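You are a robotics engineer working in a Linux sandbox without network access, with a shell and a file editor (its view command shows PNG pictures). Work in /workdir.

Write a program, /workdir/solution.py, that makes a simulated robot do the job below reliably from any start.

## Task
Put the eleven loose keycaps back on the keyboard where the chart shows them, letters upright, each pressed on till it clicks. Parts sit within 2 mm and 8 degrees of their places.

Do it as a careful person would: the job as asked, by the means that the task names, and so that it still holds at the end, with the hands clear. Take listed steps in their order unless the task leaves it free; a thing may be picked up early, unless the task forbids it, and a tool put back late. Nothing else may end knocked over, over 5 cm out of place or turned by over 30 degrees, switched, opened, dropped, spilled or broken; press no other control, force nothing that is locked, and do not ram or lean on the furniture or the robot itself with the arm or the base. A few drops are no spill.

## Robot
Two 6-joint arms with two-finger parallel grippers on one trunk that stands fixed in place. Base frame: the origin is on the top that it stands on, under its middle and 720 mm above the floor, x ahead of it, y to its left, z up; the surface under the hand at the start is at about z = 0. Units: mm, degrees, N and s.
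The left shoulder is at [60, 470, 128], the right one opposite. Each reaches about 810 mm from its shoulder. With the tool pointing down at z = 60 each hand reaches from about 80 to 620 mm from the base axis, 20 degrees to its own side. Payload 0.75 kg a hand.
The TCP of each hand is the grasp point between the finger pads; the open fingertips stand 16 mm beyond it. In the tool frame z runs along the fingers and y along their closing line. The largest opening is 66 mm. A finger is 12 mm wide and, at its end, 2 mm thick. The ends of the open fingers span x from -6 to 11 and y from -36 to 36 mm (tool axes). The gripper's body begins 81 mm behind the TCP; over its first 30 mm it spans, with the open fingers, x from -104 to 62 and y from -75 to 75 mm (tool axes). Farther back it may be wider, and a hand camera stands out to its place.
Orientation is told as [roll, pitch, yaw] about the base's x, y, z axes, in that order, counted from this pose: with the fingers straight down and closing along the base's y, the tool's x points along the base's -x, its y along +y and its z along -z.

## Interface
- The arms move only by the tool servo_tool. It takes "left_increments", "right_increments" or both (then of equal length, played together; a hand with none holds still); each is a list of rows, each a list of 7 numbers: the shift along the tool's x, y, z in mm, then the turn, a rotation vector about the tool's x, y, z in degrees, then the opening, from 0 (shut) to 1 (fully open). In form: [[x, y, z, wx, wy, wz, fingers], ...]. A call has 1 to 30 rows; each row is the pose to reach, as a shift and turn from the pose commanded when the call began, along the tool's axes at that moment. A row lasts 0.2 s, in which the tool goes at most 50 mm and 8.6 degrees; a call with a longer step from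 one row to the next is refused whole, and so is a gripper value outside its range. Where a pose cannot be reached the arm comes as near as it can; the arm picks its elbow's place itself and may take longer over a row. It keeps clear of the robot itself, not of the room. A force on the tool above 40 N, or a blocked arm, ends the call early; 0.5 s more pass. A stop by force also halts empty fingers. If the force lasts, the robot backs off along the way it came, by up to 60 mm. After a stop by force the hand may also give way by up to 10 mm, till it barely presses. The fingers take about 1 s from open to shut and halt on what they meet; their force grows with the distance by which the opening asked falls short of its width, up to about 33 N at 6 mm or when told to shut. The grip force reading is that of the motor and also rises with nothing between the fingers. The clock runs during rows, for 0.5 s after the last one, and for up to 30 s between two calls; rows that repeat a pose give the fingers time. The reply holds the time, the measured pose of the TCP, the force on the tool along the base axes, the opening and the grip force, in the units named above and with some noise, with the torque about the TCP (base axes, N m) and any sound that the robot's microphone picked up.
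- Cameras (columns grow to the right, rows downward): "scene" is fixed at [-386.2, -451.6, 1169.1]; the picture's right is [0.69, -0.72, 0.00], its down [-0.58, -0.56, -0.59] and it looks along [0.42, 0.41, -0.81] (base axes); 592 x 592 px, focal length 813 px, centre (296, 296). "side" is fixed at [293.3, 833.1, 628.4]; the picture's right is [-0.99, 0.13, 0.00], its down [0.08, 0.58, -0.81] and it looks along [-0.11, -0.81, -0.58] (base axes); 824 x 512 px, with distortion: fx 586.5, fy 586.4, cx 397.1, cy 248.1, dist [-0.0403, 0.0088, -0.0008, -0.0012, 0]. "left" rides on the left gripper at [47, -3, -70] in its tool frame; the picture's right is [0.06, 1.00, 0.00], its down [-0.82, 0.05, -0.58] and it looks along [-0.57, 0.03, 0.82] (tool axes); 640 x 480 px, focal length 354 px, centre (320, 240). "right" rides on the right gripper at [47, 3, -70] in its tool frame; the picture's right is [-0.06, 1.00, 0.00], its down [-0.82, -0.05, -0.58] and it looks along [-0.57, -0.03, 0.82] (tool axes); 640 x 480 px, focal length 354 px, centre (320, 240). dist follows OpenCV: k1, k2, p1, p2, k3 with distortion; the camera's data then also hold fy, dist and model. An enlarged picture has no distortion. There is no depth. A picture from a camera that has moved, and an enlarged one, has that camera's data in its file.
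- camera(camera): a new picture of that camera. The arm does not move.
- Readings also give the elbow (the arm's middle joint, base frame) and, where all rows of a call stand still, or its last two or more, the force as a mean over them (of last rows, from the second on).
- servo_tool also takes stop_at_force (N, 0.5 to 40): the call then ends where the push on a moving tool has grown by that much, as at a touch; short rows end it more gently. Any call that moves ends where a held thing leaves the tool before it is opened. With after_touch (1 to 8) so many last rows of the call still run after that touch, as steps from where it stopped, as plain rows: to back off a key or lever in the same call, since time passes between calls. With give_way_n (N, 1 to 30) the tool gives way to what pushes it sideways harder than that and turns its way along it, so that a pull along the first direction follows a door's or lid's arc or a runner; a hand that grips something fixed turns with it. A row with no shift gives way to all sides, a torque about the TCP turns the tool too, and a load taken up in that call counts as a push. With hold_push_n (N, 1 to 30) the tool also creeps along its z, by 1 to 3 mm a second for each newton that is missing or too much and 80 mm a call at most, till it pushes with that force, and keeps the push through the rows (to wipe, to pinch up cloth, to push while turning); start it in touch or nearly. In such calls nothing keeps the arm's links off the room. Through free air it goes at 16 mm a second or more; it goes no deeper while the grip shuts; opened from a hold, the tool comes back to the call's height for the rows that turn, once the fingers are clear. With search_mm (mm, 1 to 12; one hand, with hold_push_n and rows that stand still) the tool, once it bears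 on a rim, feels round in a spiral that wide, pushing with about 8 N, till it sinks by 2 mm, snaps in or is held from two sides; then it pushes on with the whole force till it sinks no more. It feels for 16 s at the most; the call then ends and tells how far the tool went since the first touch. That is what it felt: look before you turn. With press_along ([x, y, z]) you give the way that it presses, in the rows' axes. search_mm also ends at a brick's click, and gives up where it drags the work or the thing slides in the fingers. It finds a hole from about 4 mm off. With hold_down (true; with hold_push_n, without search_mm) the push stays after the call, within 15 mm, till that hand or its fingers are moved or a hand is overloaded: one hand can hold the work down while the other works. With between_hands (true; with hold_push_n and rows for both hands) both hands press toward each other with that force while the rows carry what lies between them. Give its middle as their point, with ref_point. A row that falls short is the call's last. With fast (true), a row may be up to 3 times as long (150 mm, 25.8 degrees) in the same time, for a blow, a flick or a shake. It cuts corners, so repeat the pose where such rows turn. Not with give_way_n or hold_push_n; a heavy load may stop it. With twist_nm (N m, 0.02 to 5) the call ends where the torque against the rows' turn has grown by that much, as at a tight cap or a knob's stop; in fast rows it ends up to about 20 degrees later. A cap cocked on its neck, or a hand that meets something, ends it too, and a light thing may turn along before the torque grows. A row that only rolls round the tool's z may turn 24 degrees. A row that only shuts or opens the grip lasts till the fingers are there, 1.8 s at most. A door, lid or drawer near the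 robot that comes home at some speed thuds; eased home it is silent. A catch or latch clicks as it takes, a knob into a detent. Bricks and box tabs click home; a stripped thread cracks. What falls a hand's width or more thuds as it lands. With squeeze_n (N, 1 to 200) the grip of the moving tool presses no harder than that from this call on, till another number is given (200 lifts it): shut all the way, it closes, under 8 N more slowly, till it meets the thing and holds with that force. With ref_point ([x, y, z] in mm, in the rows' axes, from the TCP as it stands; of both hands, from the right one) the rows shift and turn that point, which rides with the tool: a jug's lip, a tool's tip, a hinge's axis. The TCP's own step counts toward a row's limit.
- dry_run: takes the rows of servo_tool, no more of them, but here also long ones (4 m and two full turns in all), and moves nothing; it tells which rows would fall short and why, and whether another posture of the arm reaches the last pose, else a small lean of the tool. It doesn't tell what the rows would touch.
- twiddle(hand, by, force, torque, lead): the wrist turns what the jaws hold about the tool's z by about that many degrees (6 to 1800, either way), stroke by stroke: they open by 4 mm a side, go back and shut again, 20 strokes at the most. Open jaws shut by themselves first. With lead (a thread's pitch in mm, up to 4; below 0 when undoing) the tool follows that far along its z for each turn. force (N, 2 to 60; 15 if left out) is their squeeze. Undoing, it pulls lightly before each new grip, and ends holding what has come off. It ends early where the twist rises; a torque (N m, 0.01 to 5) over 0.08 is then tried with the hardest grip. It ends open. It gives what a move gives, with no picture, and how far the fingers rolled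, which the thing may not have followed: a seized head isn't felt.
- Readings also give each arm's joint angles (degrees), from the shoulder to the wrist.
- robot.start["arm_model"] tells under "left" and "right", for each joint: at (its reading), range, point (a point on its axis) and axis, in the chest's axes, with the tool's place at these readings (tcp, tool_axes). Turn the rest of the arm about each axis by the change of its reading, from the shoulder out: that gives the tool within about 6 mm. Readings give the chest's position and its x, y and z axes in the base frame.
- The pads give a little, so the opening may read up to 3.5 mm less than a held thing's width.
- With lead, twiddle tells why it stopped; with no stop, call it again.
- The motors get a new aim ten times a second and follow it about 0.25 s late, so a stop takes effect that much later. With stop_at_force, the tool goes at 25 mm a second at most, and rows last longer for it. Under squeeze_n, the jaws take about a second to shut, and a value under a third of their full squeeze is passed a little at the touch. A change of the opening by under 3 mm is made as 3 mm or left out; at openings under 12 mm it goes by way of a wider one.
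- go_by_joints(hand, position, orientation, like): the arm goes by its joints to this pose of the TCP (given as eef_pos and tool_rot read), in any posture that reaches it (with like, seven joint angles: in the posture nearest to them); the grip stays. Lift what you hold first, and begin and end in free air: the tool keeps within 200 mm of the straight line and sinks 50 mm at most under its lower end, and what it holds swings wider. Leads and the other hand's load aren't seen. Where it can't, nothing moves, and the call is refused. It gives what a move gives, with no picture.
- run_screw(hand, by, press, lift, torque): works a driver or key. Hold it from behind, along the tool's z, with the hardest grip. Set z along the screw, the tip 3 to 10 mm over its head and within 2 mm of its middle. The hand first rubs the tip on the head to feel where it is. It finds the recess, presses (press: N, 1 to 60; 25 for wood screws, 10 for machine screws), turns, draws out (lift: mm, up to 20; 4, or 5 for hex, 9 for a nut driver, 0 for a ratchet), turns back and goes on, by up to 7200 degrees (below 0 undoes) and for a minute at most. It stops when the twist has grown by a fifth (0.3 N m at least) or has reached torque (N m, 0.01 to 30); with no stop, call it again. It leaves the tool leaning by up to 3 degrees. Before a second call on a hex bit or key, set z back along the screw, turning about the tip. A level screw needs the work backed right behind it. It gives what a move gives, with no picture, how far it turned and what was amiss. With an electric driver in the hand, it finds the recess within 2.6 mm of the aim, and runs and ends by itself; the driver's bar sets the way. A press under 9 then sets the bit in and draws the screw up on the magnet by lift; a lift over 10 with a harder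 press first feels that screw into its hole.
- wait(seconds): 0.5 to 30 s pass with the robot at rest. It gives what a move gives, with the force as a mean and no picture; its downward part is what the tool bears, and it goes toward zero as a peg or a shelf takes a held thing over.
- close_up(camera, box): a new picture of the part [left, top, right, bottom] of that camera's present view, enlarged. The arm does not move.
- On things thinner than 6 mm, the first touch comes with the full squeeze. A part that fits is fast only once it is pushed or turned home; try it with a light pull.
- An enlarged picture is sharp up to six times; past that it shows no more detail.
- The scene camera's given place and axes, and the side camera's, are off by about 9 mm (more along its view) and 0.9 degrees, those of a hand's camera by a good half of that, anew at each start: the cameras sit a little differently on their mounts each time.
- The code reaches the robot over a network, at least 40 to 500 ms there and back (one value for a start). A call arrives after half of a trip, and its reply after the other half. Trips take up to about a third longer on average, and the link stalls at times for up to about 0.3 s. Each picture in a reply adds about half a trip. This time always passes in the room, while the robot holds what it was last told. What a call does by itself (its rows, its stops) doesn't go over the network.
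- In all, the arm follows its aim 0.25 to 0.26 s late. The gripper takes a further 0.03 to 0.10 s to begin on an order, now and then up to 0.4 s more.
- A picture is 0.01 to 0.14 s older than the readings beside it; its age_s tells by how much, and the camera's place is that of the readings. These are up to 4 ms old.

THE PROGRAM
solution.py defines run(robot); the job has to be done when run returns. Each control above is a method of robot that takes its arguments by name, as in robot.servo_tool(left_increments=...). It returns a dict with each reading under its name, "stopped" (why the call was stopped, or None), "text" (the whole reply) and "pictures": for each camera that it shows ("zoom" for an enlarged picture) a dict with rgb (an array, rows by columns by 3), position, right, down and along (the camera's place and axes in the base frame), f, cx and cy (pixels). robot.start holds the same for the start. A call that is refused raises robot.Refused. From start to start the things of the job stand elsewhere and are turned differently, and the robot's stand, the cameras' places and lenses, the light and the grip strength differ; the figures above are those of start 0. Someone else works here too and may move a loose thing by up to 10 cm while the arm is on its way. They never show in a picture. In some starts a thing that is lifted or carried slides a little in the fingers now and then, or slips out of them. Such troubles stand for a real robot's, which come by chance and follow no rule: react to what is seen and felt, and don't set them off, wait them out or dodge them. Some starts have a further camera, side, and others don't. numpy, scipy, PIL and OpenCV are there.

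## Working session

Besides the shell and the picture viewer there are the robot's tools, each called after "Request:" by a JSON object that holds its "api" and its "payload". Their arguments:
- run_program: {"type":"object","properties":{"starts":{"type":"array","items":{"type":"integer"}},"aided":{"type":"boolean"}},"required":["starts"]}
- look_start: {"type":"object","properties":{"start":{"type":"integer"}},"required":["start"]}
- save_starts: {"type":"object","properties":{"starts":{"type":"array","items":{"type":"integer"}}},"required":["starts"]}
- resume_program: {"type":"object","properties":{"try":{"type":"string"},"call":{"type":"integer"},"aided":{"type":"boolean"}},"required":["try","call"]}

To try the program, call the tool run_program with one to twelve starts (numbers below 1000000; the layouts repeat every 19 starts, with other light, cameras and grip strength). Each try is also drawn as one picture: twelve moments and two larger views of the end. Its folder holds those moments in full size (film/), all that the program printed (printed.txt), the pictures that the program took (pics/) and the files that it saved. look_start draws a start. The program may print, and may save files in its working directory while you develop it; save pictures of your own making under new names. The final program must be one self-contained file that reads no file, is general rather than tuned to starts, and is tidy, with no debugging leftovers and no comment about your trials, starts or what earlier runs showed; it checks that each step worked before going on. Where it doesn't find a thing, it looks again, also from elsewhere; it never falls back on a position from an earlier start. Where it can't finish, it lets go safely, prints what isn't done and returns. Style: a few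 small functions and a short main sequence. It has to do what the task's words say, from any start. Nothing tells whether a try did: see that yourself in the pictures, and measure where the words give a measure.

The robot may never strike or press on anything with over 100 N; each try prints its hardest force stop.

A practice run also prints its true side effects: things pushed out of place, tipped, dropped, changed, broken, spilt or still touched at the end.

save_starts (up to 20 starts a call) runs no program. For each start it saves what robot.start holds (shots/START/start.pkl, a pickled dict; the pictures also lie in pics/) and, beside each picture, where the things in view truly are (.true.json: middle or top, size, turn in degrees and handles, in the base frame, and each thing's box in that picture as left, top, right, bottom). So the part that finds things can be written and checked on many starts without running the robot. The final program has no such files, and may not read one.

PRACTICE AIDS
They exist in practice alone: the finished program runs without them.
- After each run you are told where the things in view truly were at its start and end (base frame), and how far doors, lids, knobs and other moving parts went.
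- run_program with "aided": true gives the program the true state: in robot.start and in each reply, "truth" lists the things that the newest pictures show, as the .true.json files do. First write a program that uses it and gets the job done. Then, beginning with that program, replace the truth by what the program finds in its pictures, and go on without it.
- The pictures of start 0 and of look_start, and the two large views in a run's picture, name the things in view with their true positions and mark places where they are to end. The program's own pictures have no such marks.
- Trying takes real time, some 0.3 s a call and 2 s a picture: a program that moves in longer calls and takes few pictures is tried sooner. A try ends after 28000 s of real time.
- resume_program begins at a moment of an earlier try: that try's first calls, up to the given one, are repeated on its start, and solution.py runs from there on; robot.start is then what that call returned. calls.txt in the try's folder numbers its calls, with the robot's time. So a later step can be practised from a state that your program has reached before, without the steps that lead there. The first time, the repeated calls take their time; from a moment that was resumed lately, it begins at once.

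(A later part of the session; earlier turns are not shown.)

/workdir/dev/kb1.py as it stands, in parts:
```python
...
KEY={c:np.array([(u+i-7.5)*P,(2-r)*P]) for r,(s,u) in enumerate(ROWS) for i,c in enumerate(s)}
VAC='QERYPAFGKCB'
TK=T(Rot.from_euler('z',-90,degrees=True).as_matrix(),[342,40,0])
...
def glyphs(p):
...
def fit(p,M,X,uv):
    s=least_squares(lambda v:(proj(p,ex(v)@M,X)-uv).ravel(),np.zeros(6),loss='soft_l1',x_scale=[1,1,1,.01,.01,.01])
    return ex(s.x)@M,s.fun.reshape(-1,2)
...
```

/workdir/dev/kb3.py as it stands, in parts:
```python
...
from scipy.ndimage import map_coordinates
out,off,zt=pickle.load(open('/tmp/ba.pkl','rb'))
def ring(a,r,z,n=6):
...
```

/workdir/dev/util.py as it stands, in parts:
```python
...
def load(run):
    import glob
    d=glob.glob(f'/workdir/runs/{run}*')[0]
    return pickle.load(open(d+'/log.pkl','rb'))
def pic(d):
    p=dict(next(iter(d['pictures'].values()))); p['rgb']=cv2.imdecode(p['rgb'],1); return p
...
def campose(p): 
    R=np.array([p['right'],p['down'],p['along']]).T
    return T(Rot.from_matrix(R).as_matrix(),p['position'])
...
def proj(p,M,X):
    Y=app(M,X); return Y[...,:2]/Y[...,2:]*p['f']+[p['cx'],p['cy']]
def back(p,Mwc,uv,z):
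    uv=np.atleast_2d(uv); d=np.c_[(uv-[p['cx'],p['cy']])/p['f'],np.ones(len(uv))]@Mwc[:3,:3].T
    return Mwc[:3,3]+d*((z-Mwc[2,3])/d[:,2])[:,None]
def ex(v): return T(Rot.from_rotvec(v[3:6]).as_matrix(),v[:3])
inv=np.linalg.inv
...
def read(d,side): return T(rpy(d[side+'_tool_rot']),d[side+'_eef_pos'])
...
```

View /tmp/a.png

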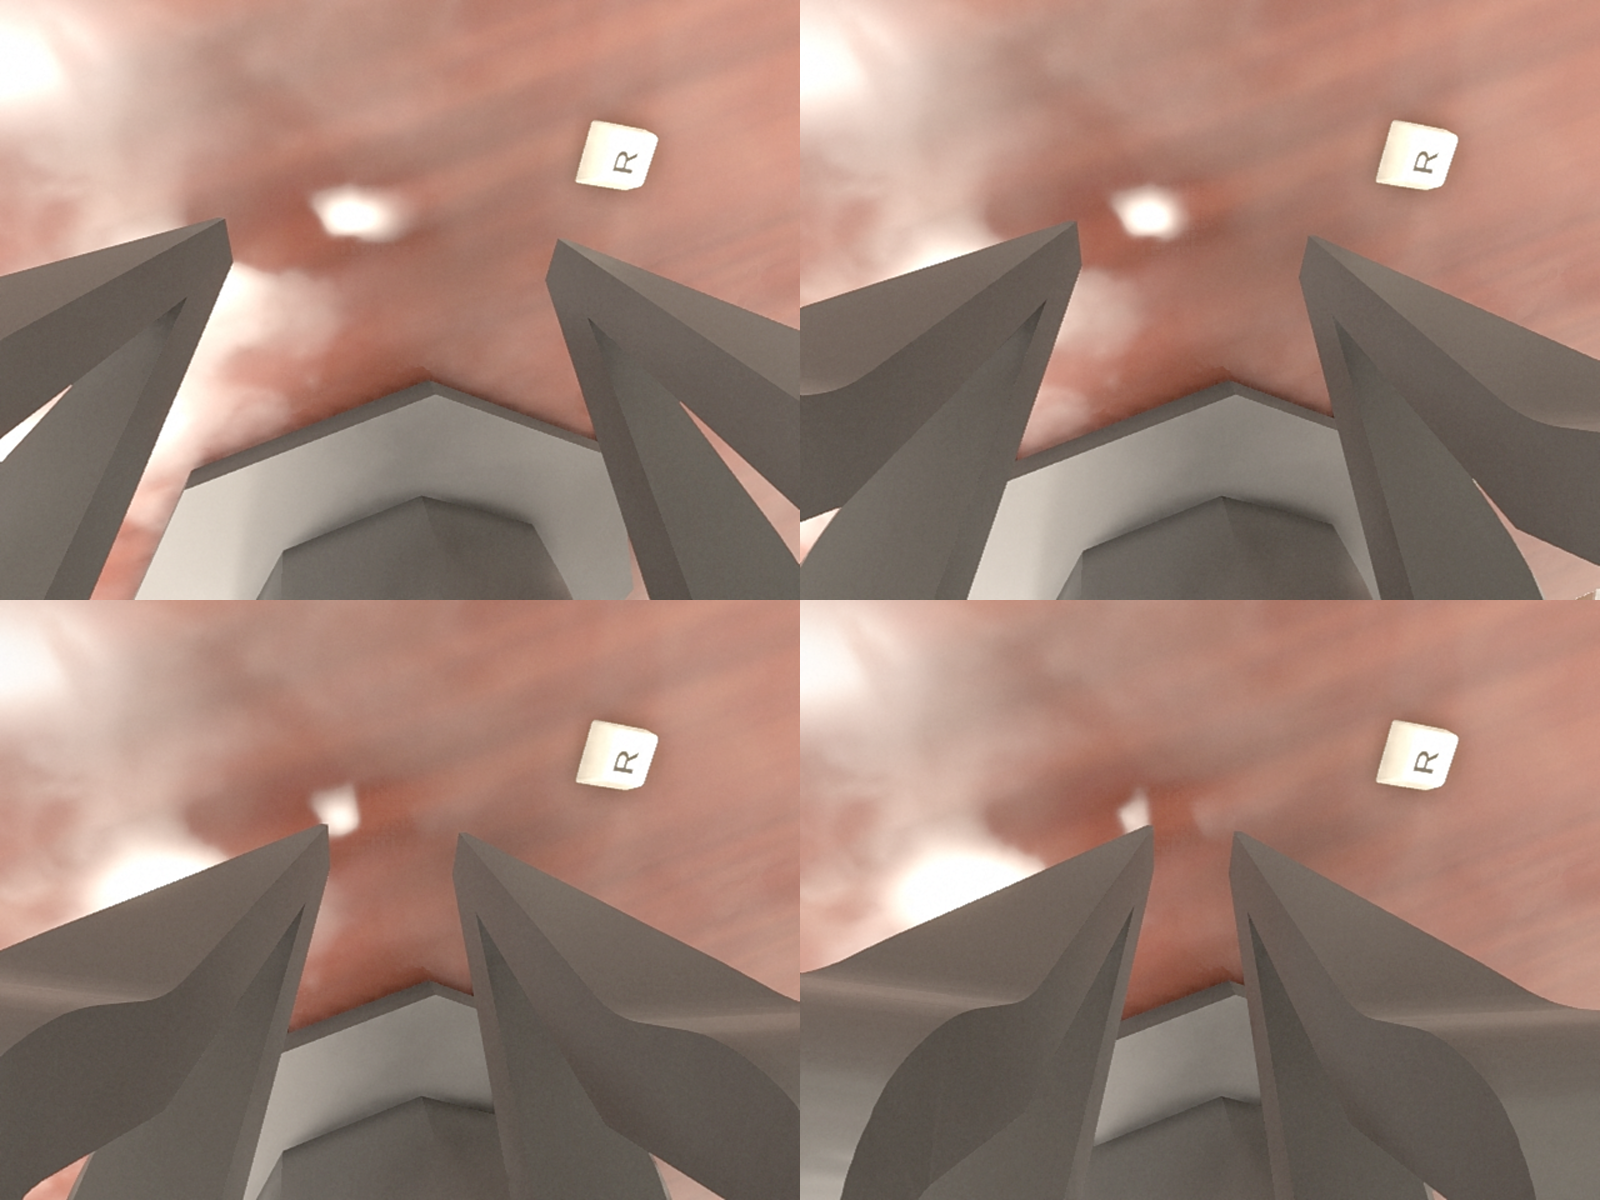

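```bash
cd /workdir/dev; cat > f2.py <<'EOF'
from util import *
from scipy.ndimage import map_coordinates
L=load('003'); data=[]
for n,k,d in L:
    if 'left_eef_pos' in d: Mt=read(d,'left'); gap=d['left_finger_gap']
    if n=='camera' and d['tag']!='x' and len(data)%1==0 and d['tag'] in('kb','cap'): print((inv(Mt)@campose(pic(d)))[:3,3],end=' ')
    if d.get('tag')=='fing' and d['pictures'] and gap>5: data.append((pic(d),gap)); Mtc=inv(Mt)@campose(data[0][0])
def finger(v,gap,sg):
    w,t,ox,oy,dx,dy,y0=v
    X=np.array([[w+ox*20,y0+t+oy*20,-4],[w,y0+t,16],[w,y0,16],[-w,y0,16],[-w-dx*20,y0+dy*20,-4]])
    X[:,1]=(X[:,1]+gap/2)*sg; return X
v=np.r_[-0,0,0,0,0,0,  5,1.5,.4,.35,.2,0,0.3]
# coarse start from hand-read corners
pts=[(66,-1,2,(225,218)),(66,-1,3,(233,262)),(66,1,2,(558,239)),(66,1,3,(546,281)),(26,-1,2,(328,224)),(26,-1,3,(329,268)),(26,1,2,(459,232)),(26,1,3,(453,276))]
def M(v): return inv(ex(np.r_[v[:3],0,0,0])@Mtc@ex(np.r_[0,0,0,v[3:6]]))
def r0(u):
    w=v.copy(); w[:3]=u[:3]; w[6]=u[3]; w[12]=u[4]
    return np.concatenate([proj(data[0][0],M(w),finger(w[6:],g,s)[i])-np.array(q)*.8 for g,s,i,q in pts])
s=least_squares(r0,[0,0,0,5,0]); print('\n',s.x,s.fun); v[:3]=s.x[:3]; v[6]=s.x[3]; v[12]=s.x[4]
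for it,rng in enumerate((14,8,4,3)):
    E=[]
    for j,(p,gap) in enumerate(data):
        im=p['rgb'].astype(np.float32)
        for sg in(-1,1):
            uv=proj(p,M(v),finger(v[6:],gap,sg))
            for i in range(4):
                a,b=uv[i],uv[i+1]; l=np.linalg.norm(b-a); n=np.array([(b-a)[1],-(b-a)[0]])/l*-sg
                if i==1 and p['f']<500: continue
                for t in np.linspace(.2,.8,5) if i==1 else np.linspace(.08,.92,20):
                    c=a+t*(b-a)
                    if not(15<c[0]<625 and 15<c[1]<465): continue
                    sx=np.arange(-rng,rng+.01,.25); q=c+sx[:,None]*n; pr=map_coordinates(im[...,0],[q[:,1]-.5,q[:,0]-.5],order=1)
                    gr=np.diff(pr); k=gr.argmax(); sl=slice(max(k-5,0),k+6); w=np.clip(gr[sl],0,None)
                    if w.sum()>15: E.append((j,sg,i,*(c+n*((sx[:-1]+.125)[sl]@w/w.sum()))))
    E=np.array(E)
    def res(v):
        out=[]
        for j,(p,gap) in enumerate(data):
            for sg in(-1,1):
                uv=proj(p,M(v),finger(v[6:],gap,sg)); e=E[(E[:,0]==j)&(E[:,1]==sg)]; i=e[:,2].astype(int); d=uv[i+1]-uv[i]; d/=np.linalg.norm(d,axis=1)[:,None]
                r=e[:,3:]-uv[i]; out.append(r[:,0]*d[:,1]-r[:,1]*d[:,0])
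        return np.r_[np.concatenate(out),v[3]*3000]
    s=least_squares(res,v,loss='soft_l1',f_scale=.3,x_scale='jac'); v=s.x; print(len(E),np.median(np.abs(s.fun)),v[:3],np.degrees(v[3:6]),v[6:].round(3).tolist())
print(inv(M(v)))
ims=[]
for p,gap in (data[0],data[3]):
    im=np.clip((p['rgb'][...,::-1]/255.)**0.6*255,0,255).astype(np.uint8).copy()
    for sg in(-1,1): cv2.polylines(im,[(proj(p,M(v),finger(v[6:],gap,sg))*16).astype(np.int32)-8],False,(0,255,0),1,cv2.LINE_AA,4)
    ims.append(im)
cv2.imwrite('/tmp/a.png',np.hstack(ims))
EOF
python3 f2.py
```

```text
[ 46.93  -3.28 -70.34] [ 47.14  -3.14 -70.43] [ 46.75  -3.38 -70.64] [ 46.87  -3.33 -70.37] [ 46.8   -3.42 -70.31] [ 46.68  -3.29 -70.16] [ 47.28  -3.41 -70.34] [ 47.99  -3.43 -70.16] [ 46.46  -2.92 -70.32] [ 46.54  -2.42 -70.6 ] [ 46.75  -3.3  -70.31] [ 46.93  -3.19 -70.54] [ 46.43  -3.14 -70.35] [ 46.88  -3.62 -70.45] [ 47.46  -4.06 -70.44] [ 47.99  -2.79 -70.46] [ 47.58  -2.58 -70.26] [ 48.07  -2.55 -70.65] [ 47.92  -2.98 -70.8 ] 
 [-4.25  1.51  6.68  5.04  0.04] [-0.06  0.95  0.06  1.35  0.31 -1.39 -0.07 -1.08 -0.36  0.6   0.2   0.47  0.13 -0.09 -0.21 -0.88]
809 0.1537668228250535 [-4.41  0.63  6.85] [-0.    0.53 -0.23] [5.02, 1.562, 0.179, 0.478, 0.35, 0.097, -0.129]
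860 0.17979144794055202 [-4.38  0.98  6.84] [-0.    0.32 -0.26] [5.034, 1.545, 0.181, 0.47, 0.348, 0.096, -0.124]
863 0.17572454648609037 [-4.38  0.97  6.84] [-0.    0.33 -0.25] [5.027, 1.564, 0.182, 0.468, 0.348, 0.096, -0.124]
863 0.1766744856541269 [-4.38  0.98  6.84] [-0.    0.32 -0.26] [5.027, 1.563, 0.182, 0.468, 0.349, 0.096, -0.125]
[[  0.07  -0.82  -0.57  43.87]
 [  1.     0.05   0.04  -1.4 ]
 [ -0.    -0.58   0.82 -63.71]
 [  0.     0.     0.     1.  ]]
```

View /tmp/a.png

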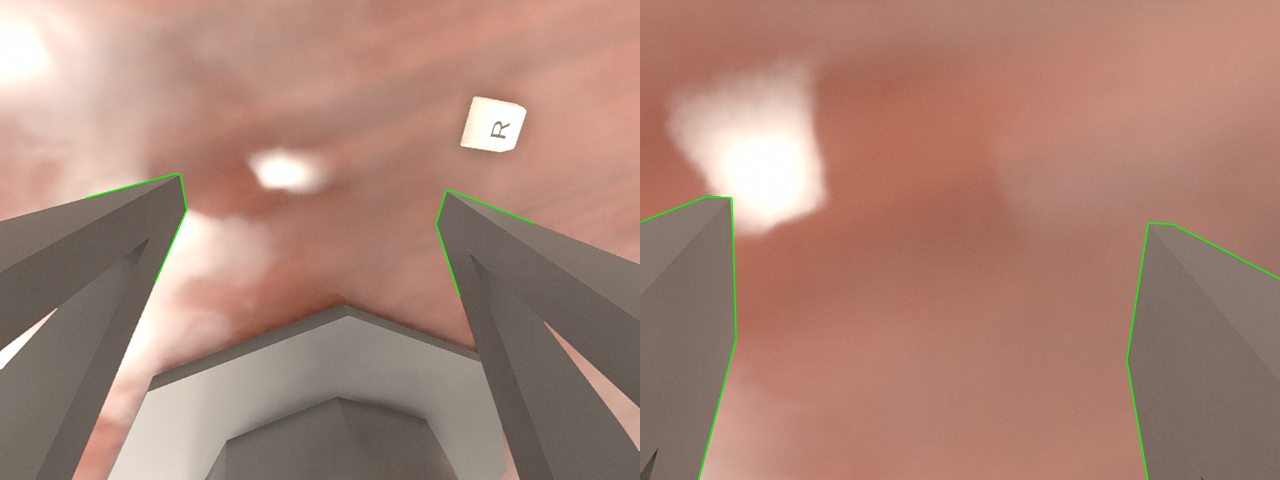

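```bash
cd /workdir/dev; cat > e1.py <<'EOF'
import kb1,json
from kb1 import *
out,off,zt=pickle.load(open('/tmp/ba.pkl','rb'))
for s in range(19):
    d=pickle.load(open(f'../shots/{s}/start.pkl','rb')); p=d['pictures']['left']
    th=json.load(open(f'../shots/{s}/pics/000_scene.true.json'))['things']; c=[t for t in th if t['name']=='keyboard'][0]['centre']
    kb1.TK[:2,3]=c[:2]
    try:
        im=p['rgb'].astype(np.float32); r=im[...,0]; o=im[...,1:].mean(2)
        m=((r-o)>35)&(r>2.1*o); n,lab,st,cc=cv2.connectedComponentsWithStats(m.astype(np.uint8)); rd=cc[(st[:,4]>15)&(st[:,4]<200)]+.5
        Mkc=inv(kb1.TK)@campose(p); W=back(p,Mkc,rd,22)[:,:2]; V=np.array([KEY[c] for c in VAC]); best=(0,)
        for a in range(-10,11,2):
            R=Rot.from_euler('z',a,degrees=True).as_matrix()[:2,:2]; W2=W@R.T
            best=max([best]+[(np.exp(-np.linalg.norm((W2+v-w)[:,None]-V,axis=2).min(1)**2/18).sum(),a,tuple(v-w)) for v in V for w in W2 if np.linalg.norm(v-w)<50])
        R=Rot.from_euler('z',best[1],degrees=True).as_matrix()[:2,:2]
        D=np.linalg.norm((W@R.T+best[2])[:,None]-V,axis=2); ok=D.min(1)<6; X=np.c_[V[D.argmin(1)[ok]],np.full(ok.sum(),22.)]; uv=rd[ok]
        if ok.sum()<6: print(s,'few'); continue
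        M,res=fit(p,inv(Mkc),X,uv)
        gl=glyphs(p); G=np.array([np.r_[KEY[c]+o,zt] for c,o in off.items()]); D=np.linalg.norm(proj(p,M,G)[:,None]-gl[:,:2],axis=2); k=D.min(1)<3
        M,res=fit(p,M,np.r_[X,G[k]],np.r_[uv,gl[D.argmin(1)[k],:2]])
        E=kb1.TK@inv(M); N=campose(p)
        print(s,ok.sum(),k.sum(),'res',np.abs(res).mean().round(2),'dpos',E[:3,3]-N[:3,3],'drot',Rot.from_matrix(E[:3,:3]@N[:3,:3].T).as_rotvec(degrees=True))
    except Exception as e: print(s,repr(e)[:60])
EOF
python3 e1.py
```

```text
0 11 24 res 0.07 dpos [ 1.78  1.85 -7.35] drot [ 1.11 -0.19 -0.25]
1 11 25 res 0.1 dpos [-9.79 -7.89  0.88] drot [ 0.5  -2.53 -2.26]
2 11 24 res 0.1 dpos [ -9.27 -10.57   2.39] drot [ 2.81 -4.08 -0.81]
3 IndexError('tuple index out of range')
4 IndexError('tuple index out of range')
5 10 25 res 0.09 dpos [  6.92  -0.03 -17.98] drot [-1.06  3.46  4.56]
6 11 23 res 0.09 dpos [-20.45 -14.42  -6.2 ] drot [-0.43 -5.36 -1.4 ]
7 11 24 res 0.11 dpos [-0.25 -7.46 14.06] drot [1.35 0.28 2.24]
8 few
9 11 25 res 0.11 dpos [-3.48  5.52  8.99] drot [-1.07  1.13 -0.02]
10 IndexError('tuple index out of range')
11 8 16 res 0.11 dpos [ 5.28 -1.18  5.51] drot [0.14 0.92 3.47]
12 10 22 res 0.09 dpos [ 1.77 -0.05  4.05] drot [-1.52  1.5   0.17]
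13 7 13 res 0.22 dpos [ -6.93  -5.1  -11.37] drot [-0.9  -1.99  1.61]
14 11 3 res 0.1 dpos [1.1  5.12 6.06] drot [ 0.54  0.84 -1.31]
15 IndexError('tuple index out of range')
16 11 14 res 0.11 dpos [ 1.9  -7.99 -5.67] drot [ 2.99 -2.91  3.02]
17 11 25 res 0.11 dpos [5.85 6.07 3.25] drot [-3.01  4.02 -1.11]
18 11 24 res 0.11 dpos [15.16 -1.89 -3.47] drot [ 3.37 -0.58 -3.69]
```

```bash
cd /workdir/dev; cat > rec.py <<'EOF'
import pickle
class Rec:
    def __init__(s,robot):
        s._r=robot; s.start=robot.start; s.Refused=robot.Refused; s.log=[('start',{},s._strip(robot.start))]; s.tag=''; s.notes=[]
    def _strip(s,r):
        d={k:v for k,v in r.items() if k!='pictures'}
        d['pictures']={c:{k:(cv2.imencode('.png',v)[1] if k=='rgb' else v) for k,v in p.items()} for c,p in r.get('pictures',{}).items()}
        return d
    def __getattr__(s,name):
        f=getattr(s._r,name)
        def g(**kw):
            r=f(**kw); d=s._strip(r); d['tag']=s.tag; s.log.append((name,kw,d)); return r
        return g
    def note(s,**kw): s.log[-1][2].update(kw)
    def save(s): pickle.dump(s.log,open('log.pkl','wb'))
def run(robot):
    np.set_printoptions(precision=2,suppress=True,linewidth=200)
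    robot=Rec(robot)
    try: body(robot)
    finally: robot.save()
EOF
cat > core0.py <<'EOF'
import cv2
import numpy as np
from numpy.linalg import inv, norm
from scipy.ndimage import map_coordinates
from scipy.optimize import least_squares, linear_sum_assignment
from scipy.spatial.transform import Rotation

def pose(shift=(0, 0, 0), turn=(0, 0, 0)):
    m = np.eye(4)
    m[:3, :3] = cv2.Rodrigues(np.radians(np.array(turn, float)))[0]
    m[:3, 3] = shift
    return m

def frame(axes, origin):
    return pose(origin, Rotation.from_matrix(np.transpose(axes)).as_rotvec(degrees=True))

def parts(m):
    return np.r_[m[:3, 3], Rotation.from_matrix(m[:3, :3]).as_rotvec(degrees=True)]

def carry(m, points):
    return np.asarray(points, float) @ m[:3, :3].T + m[:3, 3]

DOWN = pose(turn=(0, 180, 0))
JOINTS = [0, 1, 3, 4, 5, 6]

def upright(place, yaw=0.0, pitch=0.0):
    return pose(place, (0, 0, yaw)) @ pose(turn=(0, pitch, 0)) @ DOWN

class Arm:
    def __init__(self, robot, side):
        self.robot, self.side = robot, side
        model = robot.start["arm_model"][side]
        self.at, self.points, self.axes, self.range = (np.array(model[k], float)[JOINTS] for k in ("at", "point", "axis", "range"))
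        self.axes /= norm(self.axes, axis=1)[:, None]
        self.chest = frame(robot.start["chest axes"], robot.start["chest position"])
        self.tool = frame(model["tool_axes"], model["tcp"])
        self.take(robot.start)
        self.aim = self.q.copy()
        self.opening = 1.0

    def forward(self, q, jacobian=False):
        m, axes, points = self.chest, [], []
        for axis, point, angle in zip(self.axes, self.points, q - self.at):
            axes.append(m[:3, :3] @ axis)
            points.append(carry(m, point))
            joint = pose(turn=axis * angle)
            joint[:3, 3] = point - joint[:3, :3] @ point
            m = m @ joint
        m = m @ self.tool
        if not jacobian:
            return m
        return m, np.vstack([np.radians(np.cross(axes, m[:3, 3] - np.array(points))).T, np.transpose(axes)])

    def inverse(self, goal, q):
        q = np.array(q, float)
        for _ in range(40):
            m, jac = self.forward(q, True)
            miss = np.r_[goal[:3, 3] - m[:3, 3], parts(goal @ inv(m))[3:]]
            if norm(miss) < 1e-3:
                return q
            step = np.linalg.solve(jac.T @ jac + 1e-5 * np.eye(6), jac.T @ miss)
            q += step * min(1, 25 / abs(step).max())
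        return None

    def solve(self, goal):
        q = self.inverse(goal, np.r_[self.q[:5], 0] if False else self.q)
        if q is None: return None
        q[5] = (q[5] + 180) % 360 - 180
        ok = (q > self.range[:, 0] + 3).all() and (q < self.range[:, 1] - 3).all()
        return q if ok else None

    def take(self, reply):
        self.reply = reply
        turn = Rotation.from_euler("xyz", reply[self.side + "_tool_rot"], degrees=True).as_rotvec(degrees=True)
        self.read = pose(reply[self.side + "_eef_pos"], turn) @ DOWN
        q = np.array(reply[self.side + "_joint angles"])[JOINTS]
        m, jac = self.forward(q, True)
        miss = np.r_[self.read[:3, 3] - m[:3, 3], parts(self.read @ inv(m))[3:]]
        self.q = q + np.linalg.solve(jac.T @ jac + np.eye(6), jac.T @ miss)
        self.gap = reply[self.side + "_finger_gap"]
        self.force = np.array(reply[self.side + "_ft_force"])

    def play(self, path, opening=None, **options):
        self.opening = self.opening if opening is None else opening
        for i in range(0, len(path), 30):
            chunk, back = path[i:i + 30], inv(self.forward(self.aim))
            rows = [parts(back @ self.forward(q)).tolist() + [self.opening] for q in chunk]
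            self.take(self.robot.servo_tool(**{self.side + "_increments": rows}, **options))
            self.aim = np.array(chunk[-1])
        return self.reply

    def glide(self, q, mm=35, hold=0, **options):
        d = parts(inv(self.forward(self.aim)) @ self.forward(q))
        n = int(max(norm(d[:3]) / mm, norm(d[3:]) / 7, abs(q - self.aim).max() / 6)) + 1
        path = [self.aim + (q - self.aim) * (i + 1) / n for i in range(n)] + [q] * hold
        return self.play(path, **options)
EOF
cat > x1.py <<'EOF'
def body(robot):
    kb=np.array([t for t in robot.start['truth'] if t['name']=='keyboard'][0]['centre'])
    arms=[Arm(robot,s) for s in ('left','right')]
    rng=np.random.default_rng(1)
    park=lambda a:a.glide(a.solve(upright([250,400*(1 if a.side=='left' else -1),260])))
    for a in arms: park(a)
    for a in arms:
        sg=1 if a.side=='left' else -1
        robot.tag=a.side+'_gbj'
        M=upright([240,380*sg,250]); r=robot.go_by_joints(hand=a.side,position=[240,380*sg,250],orientation=[0,0,0]); a.take(r); a.aim=a.solve(M); print(r['text'] if sg>0 else '', a.q-a.aim)
        robot.tag=a.side
        n=0
        while n<22:
            far=n%2
            p=np.r_[kb[:2]+[rng.uniform(-60,30),rng.uniform(-80,100)],rng.uniform(190,240)] if not far else np.r_[rng.uniform(130,400),sg*rng.uniform(100,330),rng.uniform(200,260)]
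            d=kb[:2]+[0,25]-p[:2]
            yaw=rng.uniform(-180,180) if not far else np.degrees(np.arctan2(d[1],d[0]))+rng.uniform(-15,15)
            if norm(p[:2])<190 or (far and norm(d)>330): continue
            q=a.solve(upright(p,yaw))
            if q is None or q[2]<15: continue
            n+=1
            a.glide(q,hold=2); robot.note(aim=a.aim); print(a.side,p,round(yaw),a.q-a.aim,a.reply['stopped'],'reach' in a.reply['text'])
            robot.camera(camera=a.side)
        park(a)
EOF
cat core0.py rec.py x1.py > ../solution.py
```

```text
(no output)
```

Request:
{"api": "run_program", "payload": {"starts": [5,6,17], "aided": true}}

```text
start 5: the program ran to its end; ended at 221 s after 101 calls; force stops 0; side effects: none; picture: runs/004_start5/film.png
truly, at the start (base frame, mm): keycap middle [183.0, -100.0, 5.0], turned 46.0 degrees; keycap middle [412.0, 275.0, 5.0], turned -23.0 degrees; keycap middle [386.0, 345.0, 5.0], turned 74.0 degrees; keycap middle [456.0, -119.0, 5.0], turned -48.0 degrees; keycap middle [326.0, -231.0, 5.0], turned -145.0 degrees; keycap middle [441.0, 341.0, 5.0], turned -67.0 degrees; keycap middle [240.0, -172.0, 5.0], turned -81.0 degrees; keycap middle [263.0, 297.0, 5.0], turned -96.0 degrees; keycap middle [113.0, 235.0, 5.0], turned 135.0 degrees; keycap middle [411.0, -200.0, 5.0], turned 148.0 degrees; keycap middle [204.0, -61.0, 5.0], turned -171.0 degrees; keyboard middle [342.0, 40.0, 16.0], turned -90.0 degrees; layout chart middle [592.0, 15.0, 89.0], turned -81.0 degrees
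truly, at the end (base frame, mm): keycap middle [183.0, -100.0, 5.0], turned 46.0 degrees; keycap middle [412.0, 275.0, 5.0], turned -23.0 degrees; keycap middle [386.0, 345.0, 5.0], turned 74.0 degrees; keycap middle [456.0, -119.0, 5.0], turned -48.0 degrees; keycap middle [326.0, -231.0, 5.0], turned -145.0 degrees; keycap middle [441.0, 341.0, 5.0], turned -67.0 degrees; keycap middle [240.0, -172.0, 5.0], turned -81.0 degrees; keycap middle [263.0, 297.0, 5.0], turned -96.0 degrees; keycap middle [113.0, 235.0, 5.0], turned 135.0 degrees; keycap middle [411.0, -200.0, 5.0], turned 148.0 degrees; keycap middle [204.0, -61.0, 5.0], turned -171.0 degrees; keyboard middle [342.0, 40.0, 16.0], turned -90.0 degrees
False
left [354.45 133.46 197.53] -6 [ 0.07  0.12  1.   -0.04  0.15  0.25] None False
left [371.57 197.22 235.37] -117 [ 0.17  1.37  0.41 -0.05 -0.34  0.03] None False
left [342.61 125.44 231.34] 139 [-0.28  0.39  0.84  0.09 -0.13 -0.06] None False
left [308.3  156.48 246.11] -78 [-0.1   1.34  0.39  0.04 -0.23 -0.25] None False
left [315.76  17.01 224.57] -116 [-0.15 -0.32  2.17  0.05 -0.92  0.21] None False
left [236.99 101.34 215.75] -21 [-0.34  1.66  0.12  0.1   0.02 -0.27] None False
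left [291.53  73.97 209.02] 81 [ 0.16  0.19  1.18  0.02 -0.21 -0.34] None False
left [306.54 199.18 252.04] -71 [ 0.06  1.62 -0.23 -0.   -0.2   0.05] None False
 [-0.25 -0.1   0.02  0.15  0.16 -0.46]
right [285.05  -6.38 223.73] 25 [ 0.08  0.16  1.47 -0.   -0.73 -0.2 ] None False
right [ 142.42 -140.21  211.51] 47 [-0.27  1.27 -0.03  0.1   0.23 -0.11] None False
right [305.43   7.58 204.42] -145 [ 0.28  0.86 -0.1  -0.1   0.45  0.22] None False
right [ 330.06 -249.65  236.39] 74 [ 0.15  1.18  0.13 -0.01  0.14  0.09] None False
right [283.79 -25.27 200.82] -31 [ 0.13  0.25  1.35 -0.04 -0.42 -0.09] None False
right [ 353.08 -114.22  205.58] 107 [ 0.31  1.78  0.16 -0.05  0.09  0.25] None False
right [323.93 -23.42 221.59] 42 [-0.3   0.49  0.76  0.15 -0.21 -0.32] None False
right [ 310.98 -259.36  209.82] 70 [0.19 1.08 0.22 0.   0.12 0.27] None False
right [357.37 -29.94 209.28] 22 [ 0.04 -0.63  3.12 -0.   -1.53  0.14] None False
right [ 297.49 -157.5   223.96] 92 [-0.07  1.38  0.23  0.13  0.02 -0.25] None False
right [301.03 -15.19 239.19] -179 [ 0.05  0.28  1.14 -0.13 -0.24  0.07] None False
right [ 228.78 -113.44  238.4 ] 44 [-0.08  1.6   0.   -0.05  0.31 -0.36] None False
right [288.16 -25.61 203.59] 27 [ 0.15  0.02  1.47  0.16 -0.34 -0.02] None False
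right [ 347.47 -161.45  216.99] 101 [0.19 1.5  0.04 0.04 0.06 0.32] None False
right [304.52 -21.91 213.83] 50 [ 0.14  0.76  0.23  0.06  0.25 -0.04] None False
right [ 349.75 -207.34  216.39] 85 [ 0.12  1.9  -0.33 -0.07  0.3   0.26] None False
right [337.24 -33.06 194.59] -104 [-0.13  0.23  1.24  0.   -0.55 -0.45] None False
right [ 313.99 -201.19  224.99] 90 [ 0.06  1.33  0.25  0.07 -0.06 -0.12] None False
right [330.   -11.58 203.81] -29 [-0.1  -0.38  2.18 -0.15 -0.76 -0.21] None False
right [ 364.86 -145.39  206.24] 93 [0.3  1.63 0.15 0.09 0.05 0.29] None False
right [319.94 -35.4  198.4 ] 90 [ 0.06  0.61  0.57  0.02 -0.22 -0.05] None False
right [ 152.68 -171.91  215.31] 59 [-0.24  1.33 -0.19  0.09  0.13 -0.32] None False

start 6: the program ran to its end; ended at 209 s after 98 calls; force stops 0; side effects: none; picture: runs/004_start6/film.png
truly, at the start (base frame, mm): keycap middle [133.0, -225.0, 5.0], turned 2.0 degrees; keycap middle [346.0, 278.0, 5.0], turned 166.0 degrees; keycap middle [267.0, 294.0, 5.0], turned 27.0 degrees; keycap middle [242.0, -233.0, 5.0], turned -113.0 degrees; keycap middle [340.0, -320.0, 5.0], turned -103.0 degrees; keycap middle [393.0, 317.0, 5.0], turned 168.0 degrees; keycap middle [297.0, -384.0, 5.0], turned -126.0 degrees; keycap middle [430.0, 230.0, 5.0], turned 151.0 degrees; keycap middle [276.0, 253.0, 5.0], turned 12.0 degrees; keycap middle [317.0, -267.0, 5.0], turned -179.0 degrees; keycap middle [238.0, -193.0, 5.0], turned -92.0 degrees; keyboard middle [292.0, -10.0, 16.0], turned -90.0 degrees; layout chart middle [513.0, -51.0, 89.0], turned -78.0 degrees
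truly, at the end (base frame, mm): keycap middle [133.0, -225.0, 5.0], turned 2.0 degrees; keycap middle [346.0, 278.0, 5.0], turned 166.0 degrees; keycap middle [267.0, 294.0, 5.0], turned 27.0 degrees; keycap middle [242.0, -233.0, 5.0], turned -113.0 degrees; keycap middle [340.0, -320.0, 5.0], turned -103.0 degrees; keycap middle [393.0, 317.0, 5.0], turned 168.0 degrees; keycap middle [297.0, -384.0, 5.0], turned -126.0 degrees; keycap middle [430.0, 230.0, 5.0], turned 151.0 degrees; keycap middle [276.0, 253.0, 5.0], turned 12.0 degrees; keycap middle [317.0, -267.0, 5.0], turned -179.0 degrees; keycap middle [238.0, -193.0, 5.0], turned -92.0 degrees
lse
left [292.61  75.44 231.34] 139 [-0.04  0.4   0.45  0.03  0.07  0.31] None False
left [308.3  156.48 246.11] -105 [ 0.15  1.57  0.03 -0.02  0.22 -0.25] None False
left [241.53  23.97 209.02] 81 [-0.07  0.5   0.74 -0.01 -0.08 -0.41] None False
left [306.54 199.18 252.04] -91 [ 0.2   1.43 -0.06 -0.15 -0.    0.11] None False
left [255.2   47.36 224.89] -134 [ 0.14  0.6   0.52 -0.05 -0.13  0.1 ] None False
left [231.58 196.81 239.9 ] -73 [ 0.25  1.61 -0.54  0.03  0.37 -0.01] None False
left [284.79  61.14 226.32] -49 [-0.3  -0.09  1.86 -0.01 -0.9  -0.49] None False
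left [251.07 184.57 206.58] -85 [-0.01  1.53 -0.43  0.02  0.73  0.04] None False
 [-0.34  0.21  0.01  0.06  0.12 -0.42]
right [257.54 -33.46 205.65] 28 [ 0.35  0.08  1.37  0.09 -0.47  0.19] None False
right [ 392.36 -278.17  247.47] 117 [-0.08  1.55 -0.04  0.03  0.31  0.21] None False
right [238.94  -2.08 200.64] -132 [ 0.04 -0.1   1.61  0.   -0.69  0.23] None False
right [ 266.64 -280.57  217.7 ] 93 [ 0.24  0.91 -0.06 -0.03  0.42 -0.01] None False
right [279.31 -63.17 238.25] -35 [-0.08  0.5   0.46 -0.    0.25 -0.21] None False
right [ 209.71 -294.81  207.47] 82 [0.09 0.71 0.25 0.05 0.27 0.1 ] None False
right [248.9  -19.35 201.59] 123 [ 0.02 -0.1   1.4  -0.06 -0.47  0.04] None False
right [ 270.81 -171.06  223.73] 97 [-0.05  1.27 -0.05 -0.07  0.53 -0.23] None False
right [289.74 -21.42 209.07] 1 [-0.02  0.31  0.96  0.05 -0.23 -0.26] None False
right [ 134.52 -213.52  258.3 ] 49 [ 0.11  0.83  0.36 -0.   -0.06  0.56] None False
right [299.34 -10.3  200.46] 146 [ 0.    0.03  1.67 -0.16 -0.65  0.16] None False
right [ 134.54 -169.81  259.94] 42 [-0.23  1.59 -0.31  0.17  0.42 -0.39] None False
right [265.47  -4.13 196.38] -100 [ 0.19  0.4   0.69  0.05 -0.19 -0.13] None False
right [ 281.75 -189.19  247.5 ] 90 [ 0.13  1.52 -0.04 -0.12  0.09  0.32] None False
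right [302.45 -44.77 193.76] 167 [-0.12  0.4   0.86 -0.03 -0.06  0.18] None False
right [ 275.8  -278.    231.75] 90 [ 0.15  1.34  0.02 -0.04  0.12 -0.05] None False
right [235.05 -56.38 223.73] 25 [-0.08  0.26  0.85  0.07 -0.19 -0.24] None False
right [ 168.88 -265.    216.58] 55 [-0.05  0.68  0.07 -0.03  0.5  -0.08] None False
right [236.14 -58.53 199.59] 13 [-0.12  0.46  0.56  0.08  0.19  0.01] None False
right [ 311.33 -294.36  256.33] 79 [ 0.2   1.04  0.16 -0.07 -0.24  0.15] None False
right [242.63 -25.15 194.68] 36 [-0.27  0.13  1.23  0.07 -0.07 -0.42] None False
right [ 200.3 -160.8  217.3] 50 [0.06 1.43 0.05 0.05 0.21 0.23] None False

start 17: the program ran to its end; ended at 235 s after 101 calls; force stops 0; side effects: none; picture: runs/004_start17/film.png
truly, at the start (base frame, mm): keycap middle [334.0, -211.0, 5.0], turned -56.0 degrees; keycap middle [447.0, 362.0, 5.0], turned 111.0 degrees; keycap middle [157.0, 320.0, 5.0], turned 44.0 degrees; keycap middle [341.0, -158.0, 5.0], turned -70.0 degrees; keycap middle [341.0, -401.0, 5.0], turned 4.0 degrees; keycap middle [457.0, 168.0, 5.0], turned -43.0 degrees; keycap middle [437.0, -183.0, 5.0], turned 35.0 degrees; keycap middle [425.0, 265.0, 5.0], turned 102.0 degrees; keycap middle [257.0, 201.0, 5.0], turned 99.0 degrees; keycap middle [427.0, -290.0, 5.0], turned -176.0 degrees; keycap middle [174.0, -74.0, 5.0], turned 22.0 degrees; keyboard middle [342.0, 40.0, 16.0], turned -90.0 degrees; layout chart middle [576.0, 72.0, 89.0], turned -86.0 degrees
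truly, at the end (base frame, mm): keycap middle [334.0, -211.0, 5.0], turned -56.0 degrees; keycap middle [447.0, 362.0, 5.0], turned 111.0 degrees; keycap middle [157.0, 320.0, 5.0], turned 44.0 degrees; keycap middle [341.0, -158.0, 5.0], turned -70.0 degrees; keycap middle [341.0, -401.0, 5.0], turned 4.0 degrees; keycap middle [457.0, 168.0, 5.0], turned -43.0 degrees; keycap middle [437.0, -183.0, 5.0], turned 35.0 degrees; keycap middle [425.0, 265.0, 5.0], turned 102.0 degrees; keycap middle [257.0, 201.0, 5.0], turned 99.0 degrees; keycap middle [427.0, -290.0, 5.0], turned -176.0 degrees; keycap middle [174.0, -74.0, 5.0], turned 22.0 degrees; keyboard middle [342.0, 40.0, 16.0], turned -90.0 degrees
354.45 133.46 197.53] -6 [ 0.01 -0.21  1.6   0.05 -0.39  0.13] None False
left [371.57 197.22 235.37] -117 [-0.02  1.5   0.1  -0.04 -0.19  0.13] None False
left [342.61 125.44 231.34] 139 [ 0.01  0.31  0.7  -0.11  0.01  0.51] None False
left [308.3  156.48 246.11] -78 [-0.09  1.57  0.07 -0.04  0.32 -0.35] None False
left [315.76  17.01 224.57] -116 [-0.08  0.32  0.87  0.06 -0.08  0.14] None False
left [236.99 101.34 215.75] -21 [-0.22  1.47  0.06  0.08  0.3  -0.1 ] None False
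left [291.53  73.97 209.02] 81 [ 0.14  0.08  1.03  0.   -0.2  -0.25] None False
left [306.54 199.18 252.04] -71 [ 0.22  1.44 -0.02 -0.1  -0.08  0.23] None False
 [-0.16  0.19 -0.09  0.15  0.29 -0.42]
right [285.05  -6.38 223.73] 25 [-0.02 -0.22  2.28  0.07 -0.82 -0.09] None False
right [ 142.42 -140.21  211.51] 47 [-0.15  1.35 -0.09  0.    0.37  0.11] None False
right [305.43   7.58 204.42] -145 [-0.02  1.63 -0.69  0.11  0.5   0.1 ] None False
right [ 330.06 -249.65  236.39] 74 [ 0.06  1.39 -0.03 -0.    0.13  0.1 ] None False
right [283.79 -25.27 200.82] -31 [ 0.05  0.34  1.02 -0.03 -0.2  -0.18] None False
right [ 353.08 -114.22  205.58] 107 [ 0.12  1.8   0.32 -0.07 -0.04  0.16] None False
right [323.93 -23.42 221.59] 42 [-0.13  0.62  0.34 -0.    0.15 -0.25] None False
right [ 310.98 -259.36  209.82] 70 [-0.12  1.08  0.27 -0.01  0.28  0.17] None False
right [357.37 -29.94 209.28] 22 [-0.12  0.43  0.58 -0.02  0.22 -0.25] None False
right [ 297.49 -157.5   223.96] 92 [0.05 1.58 0.18 0.04 0.1  0.17] None False
right [301.03 -15.19 239.19] -179 [-0.17  0.53  0.68 -0.05  0.08  0.28] None False
right [ 228.78 -113.44  238.4 ] 44 [-0.1   1.21  0.57 -0.03 -0.11 -0.02] None False
right [288.16 -25.61 203.59] 27 [ 0.29  0.    1.64 -0.04 -0.44 -0.11] None False
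right [ 347.47 -161.45  216.99] 101 [ 0.09  1.86 -0.14  0.01  0.29  0.23] None False
right [304.52 -21.91 213.83] 50 [-0.05  0.04  1.41  0.1  -0.38 -0.12] None False
right [ 349.75 -207.34  216.39] 85 [ 0.24  1.58 -0.09 -0.17  0.22  0.58] None False
right [337.24 -33.06 194.59] -104 [-0.03 -0.07  1.7  -0.06 -0.71 -0.41] None False
right [ 313.99 -201.19  224.99] 90 [ 0.05  1.62 -0.24  0.03  0.4   0.23] None False
right [330.   -11.58 203.81] -29 [-0.16  1.04 -0.43  0.07  0.55 -0.21] None False
right [ 364.86 -145.39  206.24] 93 [ 0.16  1.61  0.33 -0.09 -0.1   0.27] None False
right [319.94 -35.4  198.4 ] 90 [ 0.18  0.75  0.19 -0.15  0.08 -0.2 ] None False
right [ 152.68 -171.91  215.31] 59 [-0.35  1.12  0.23  0.06  0.11 -0.52] None False
```

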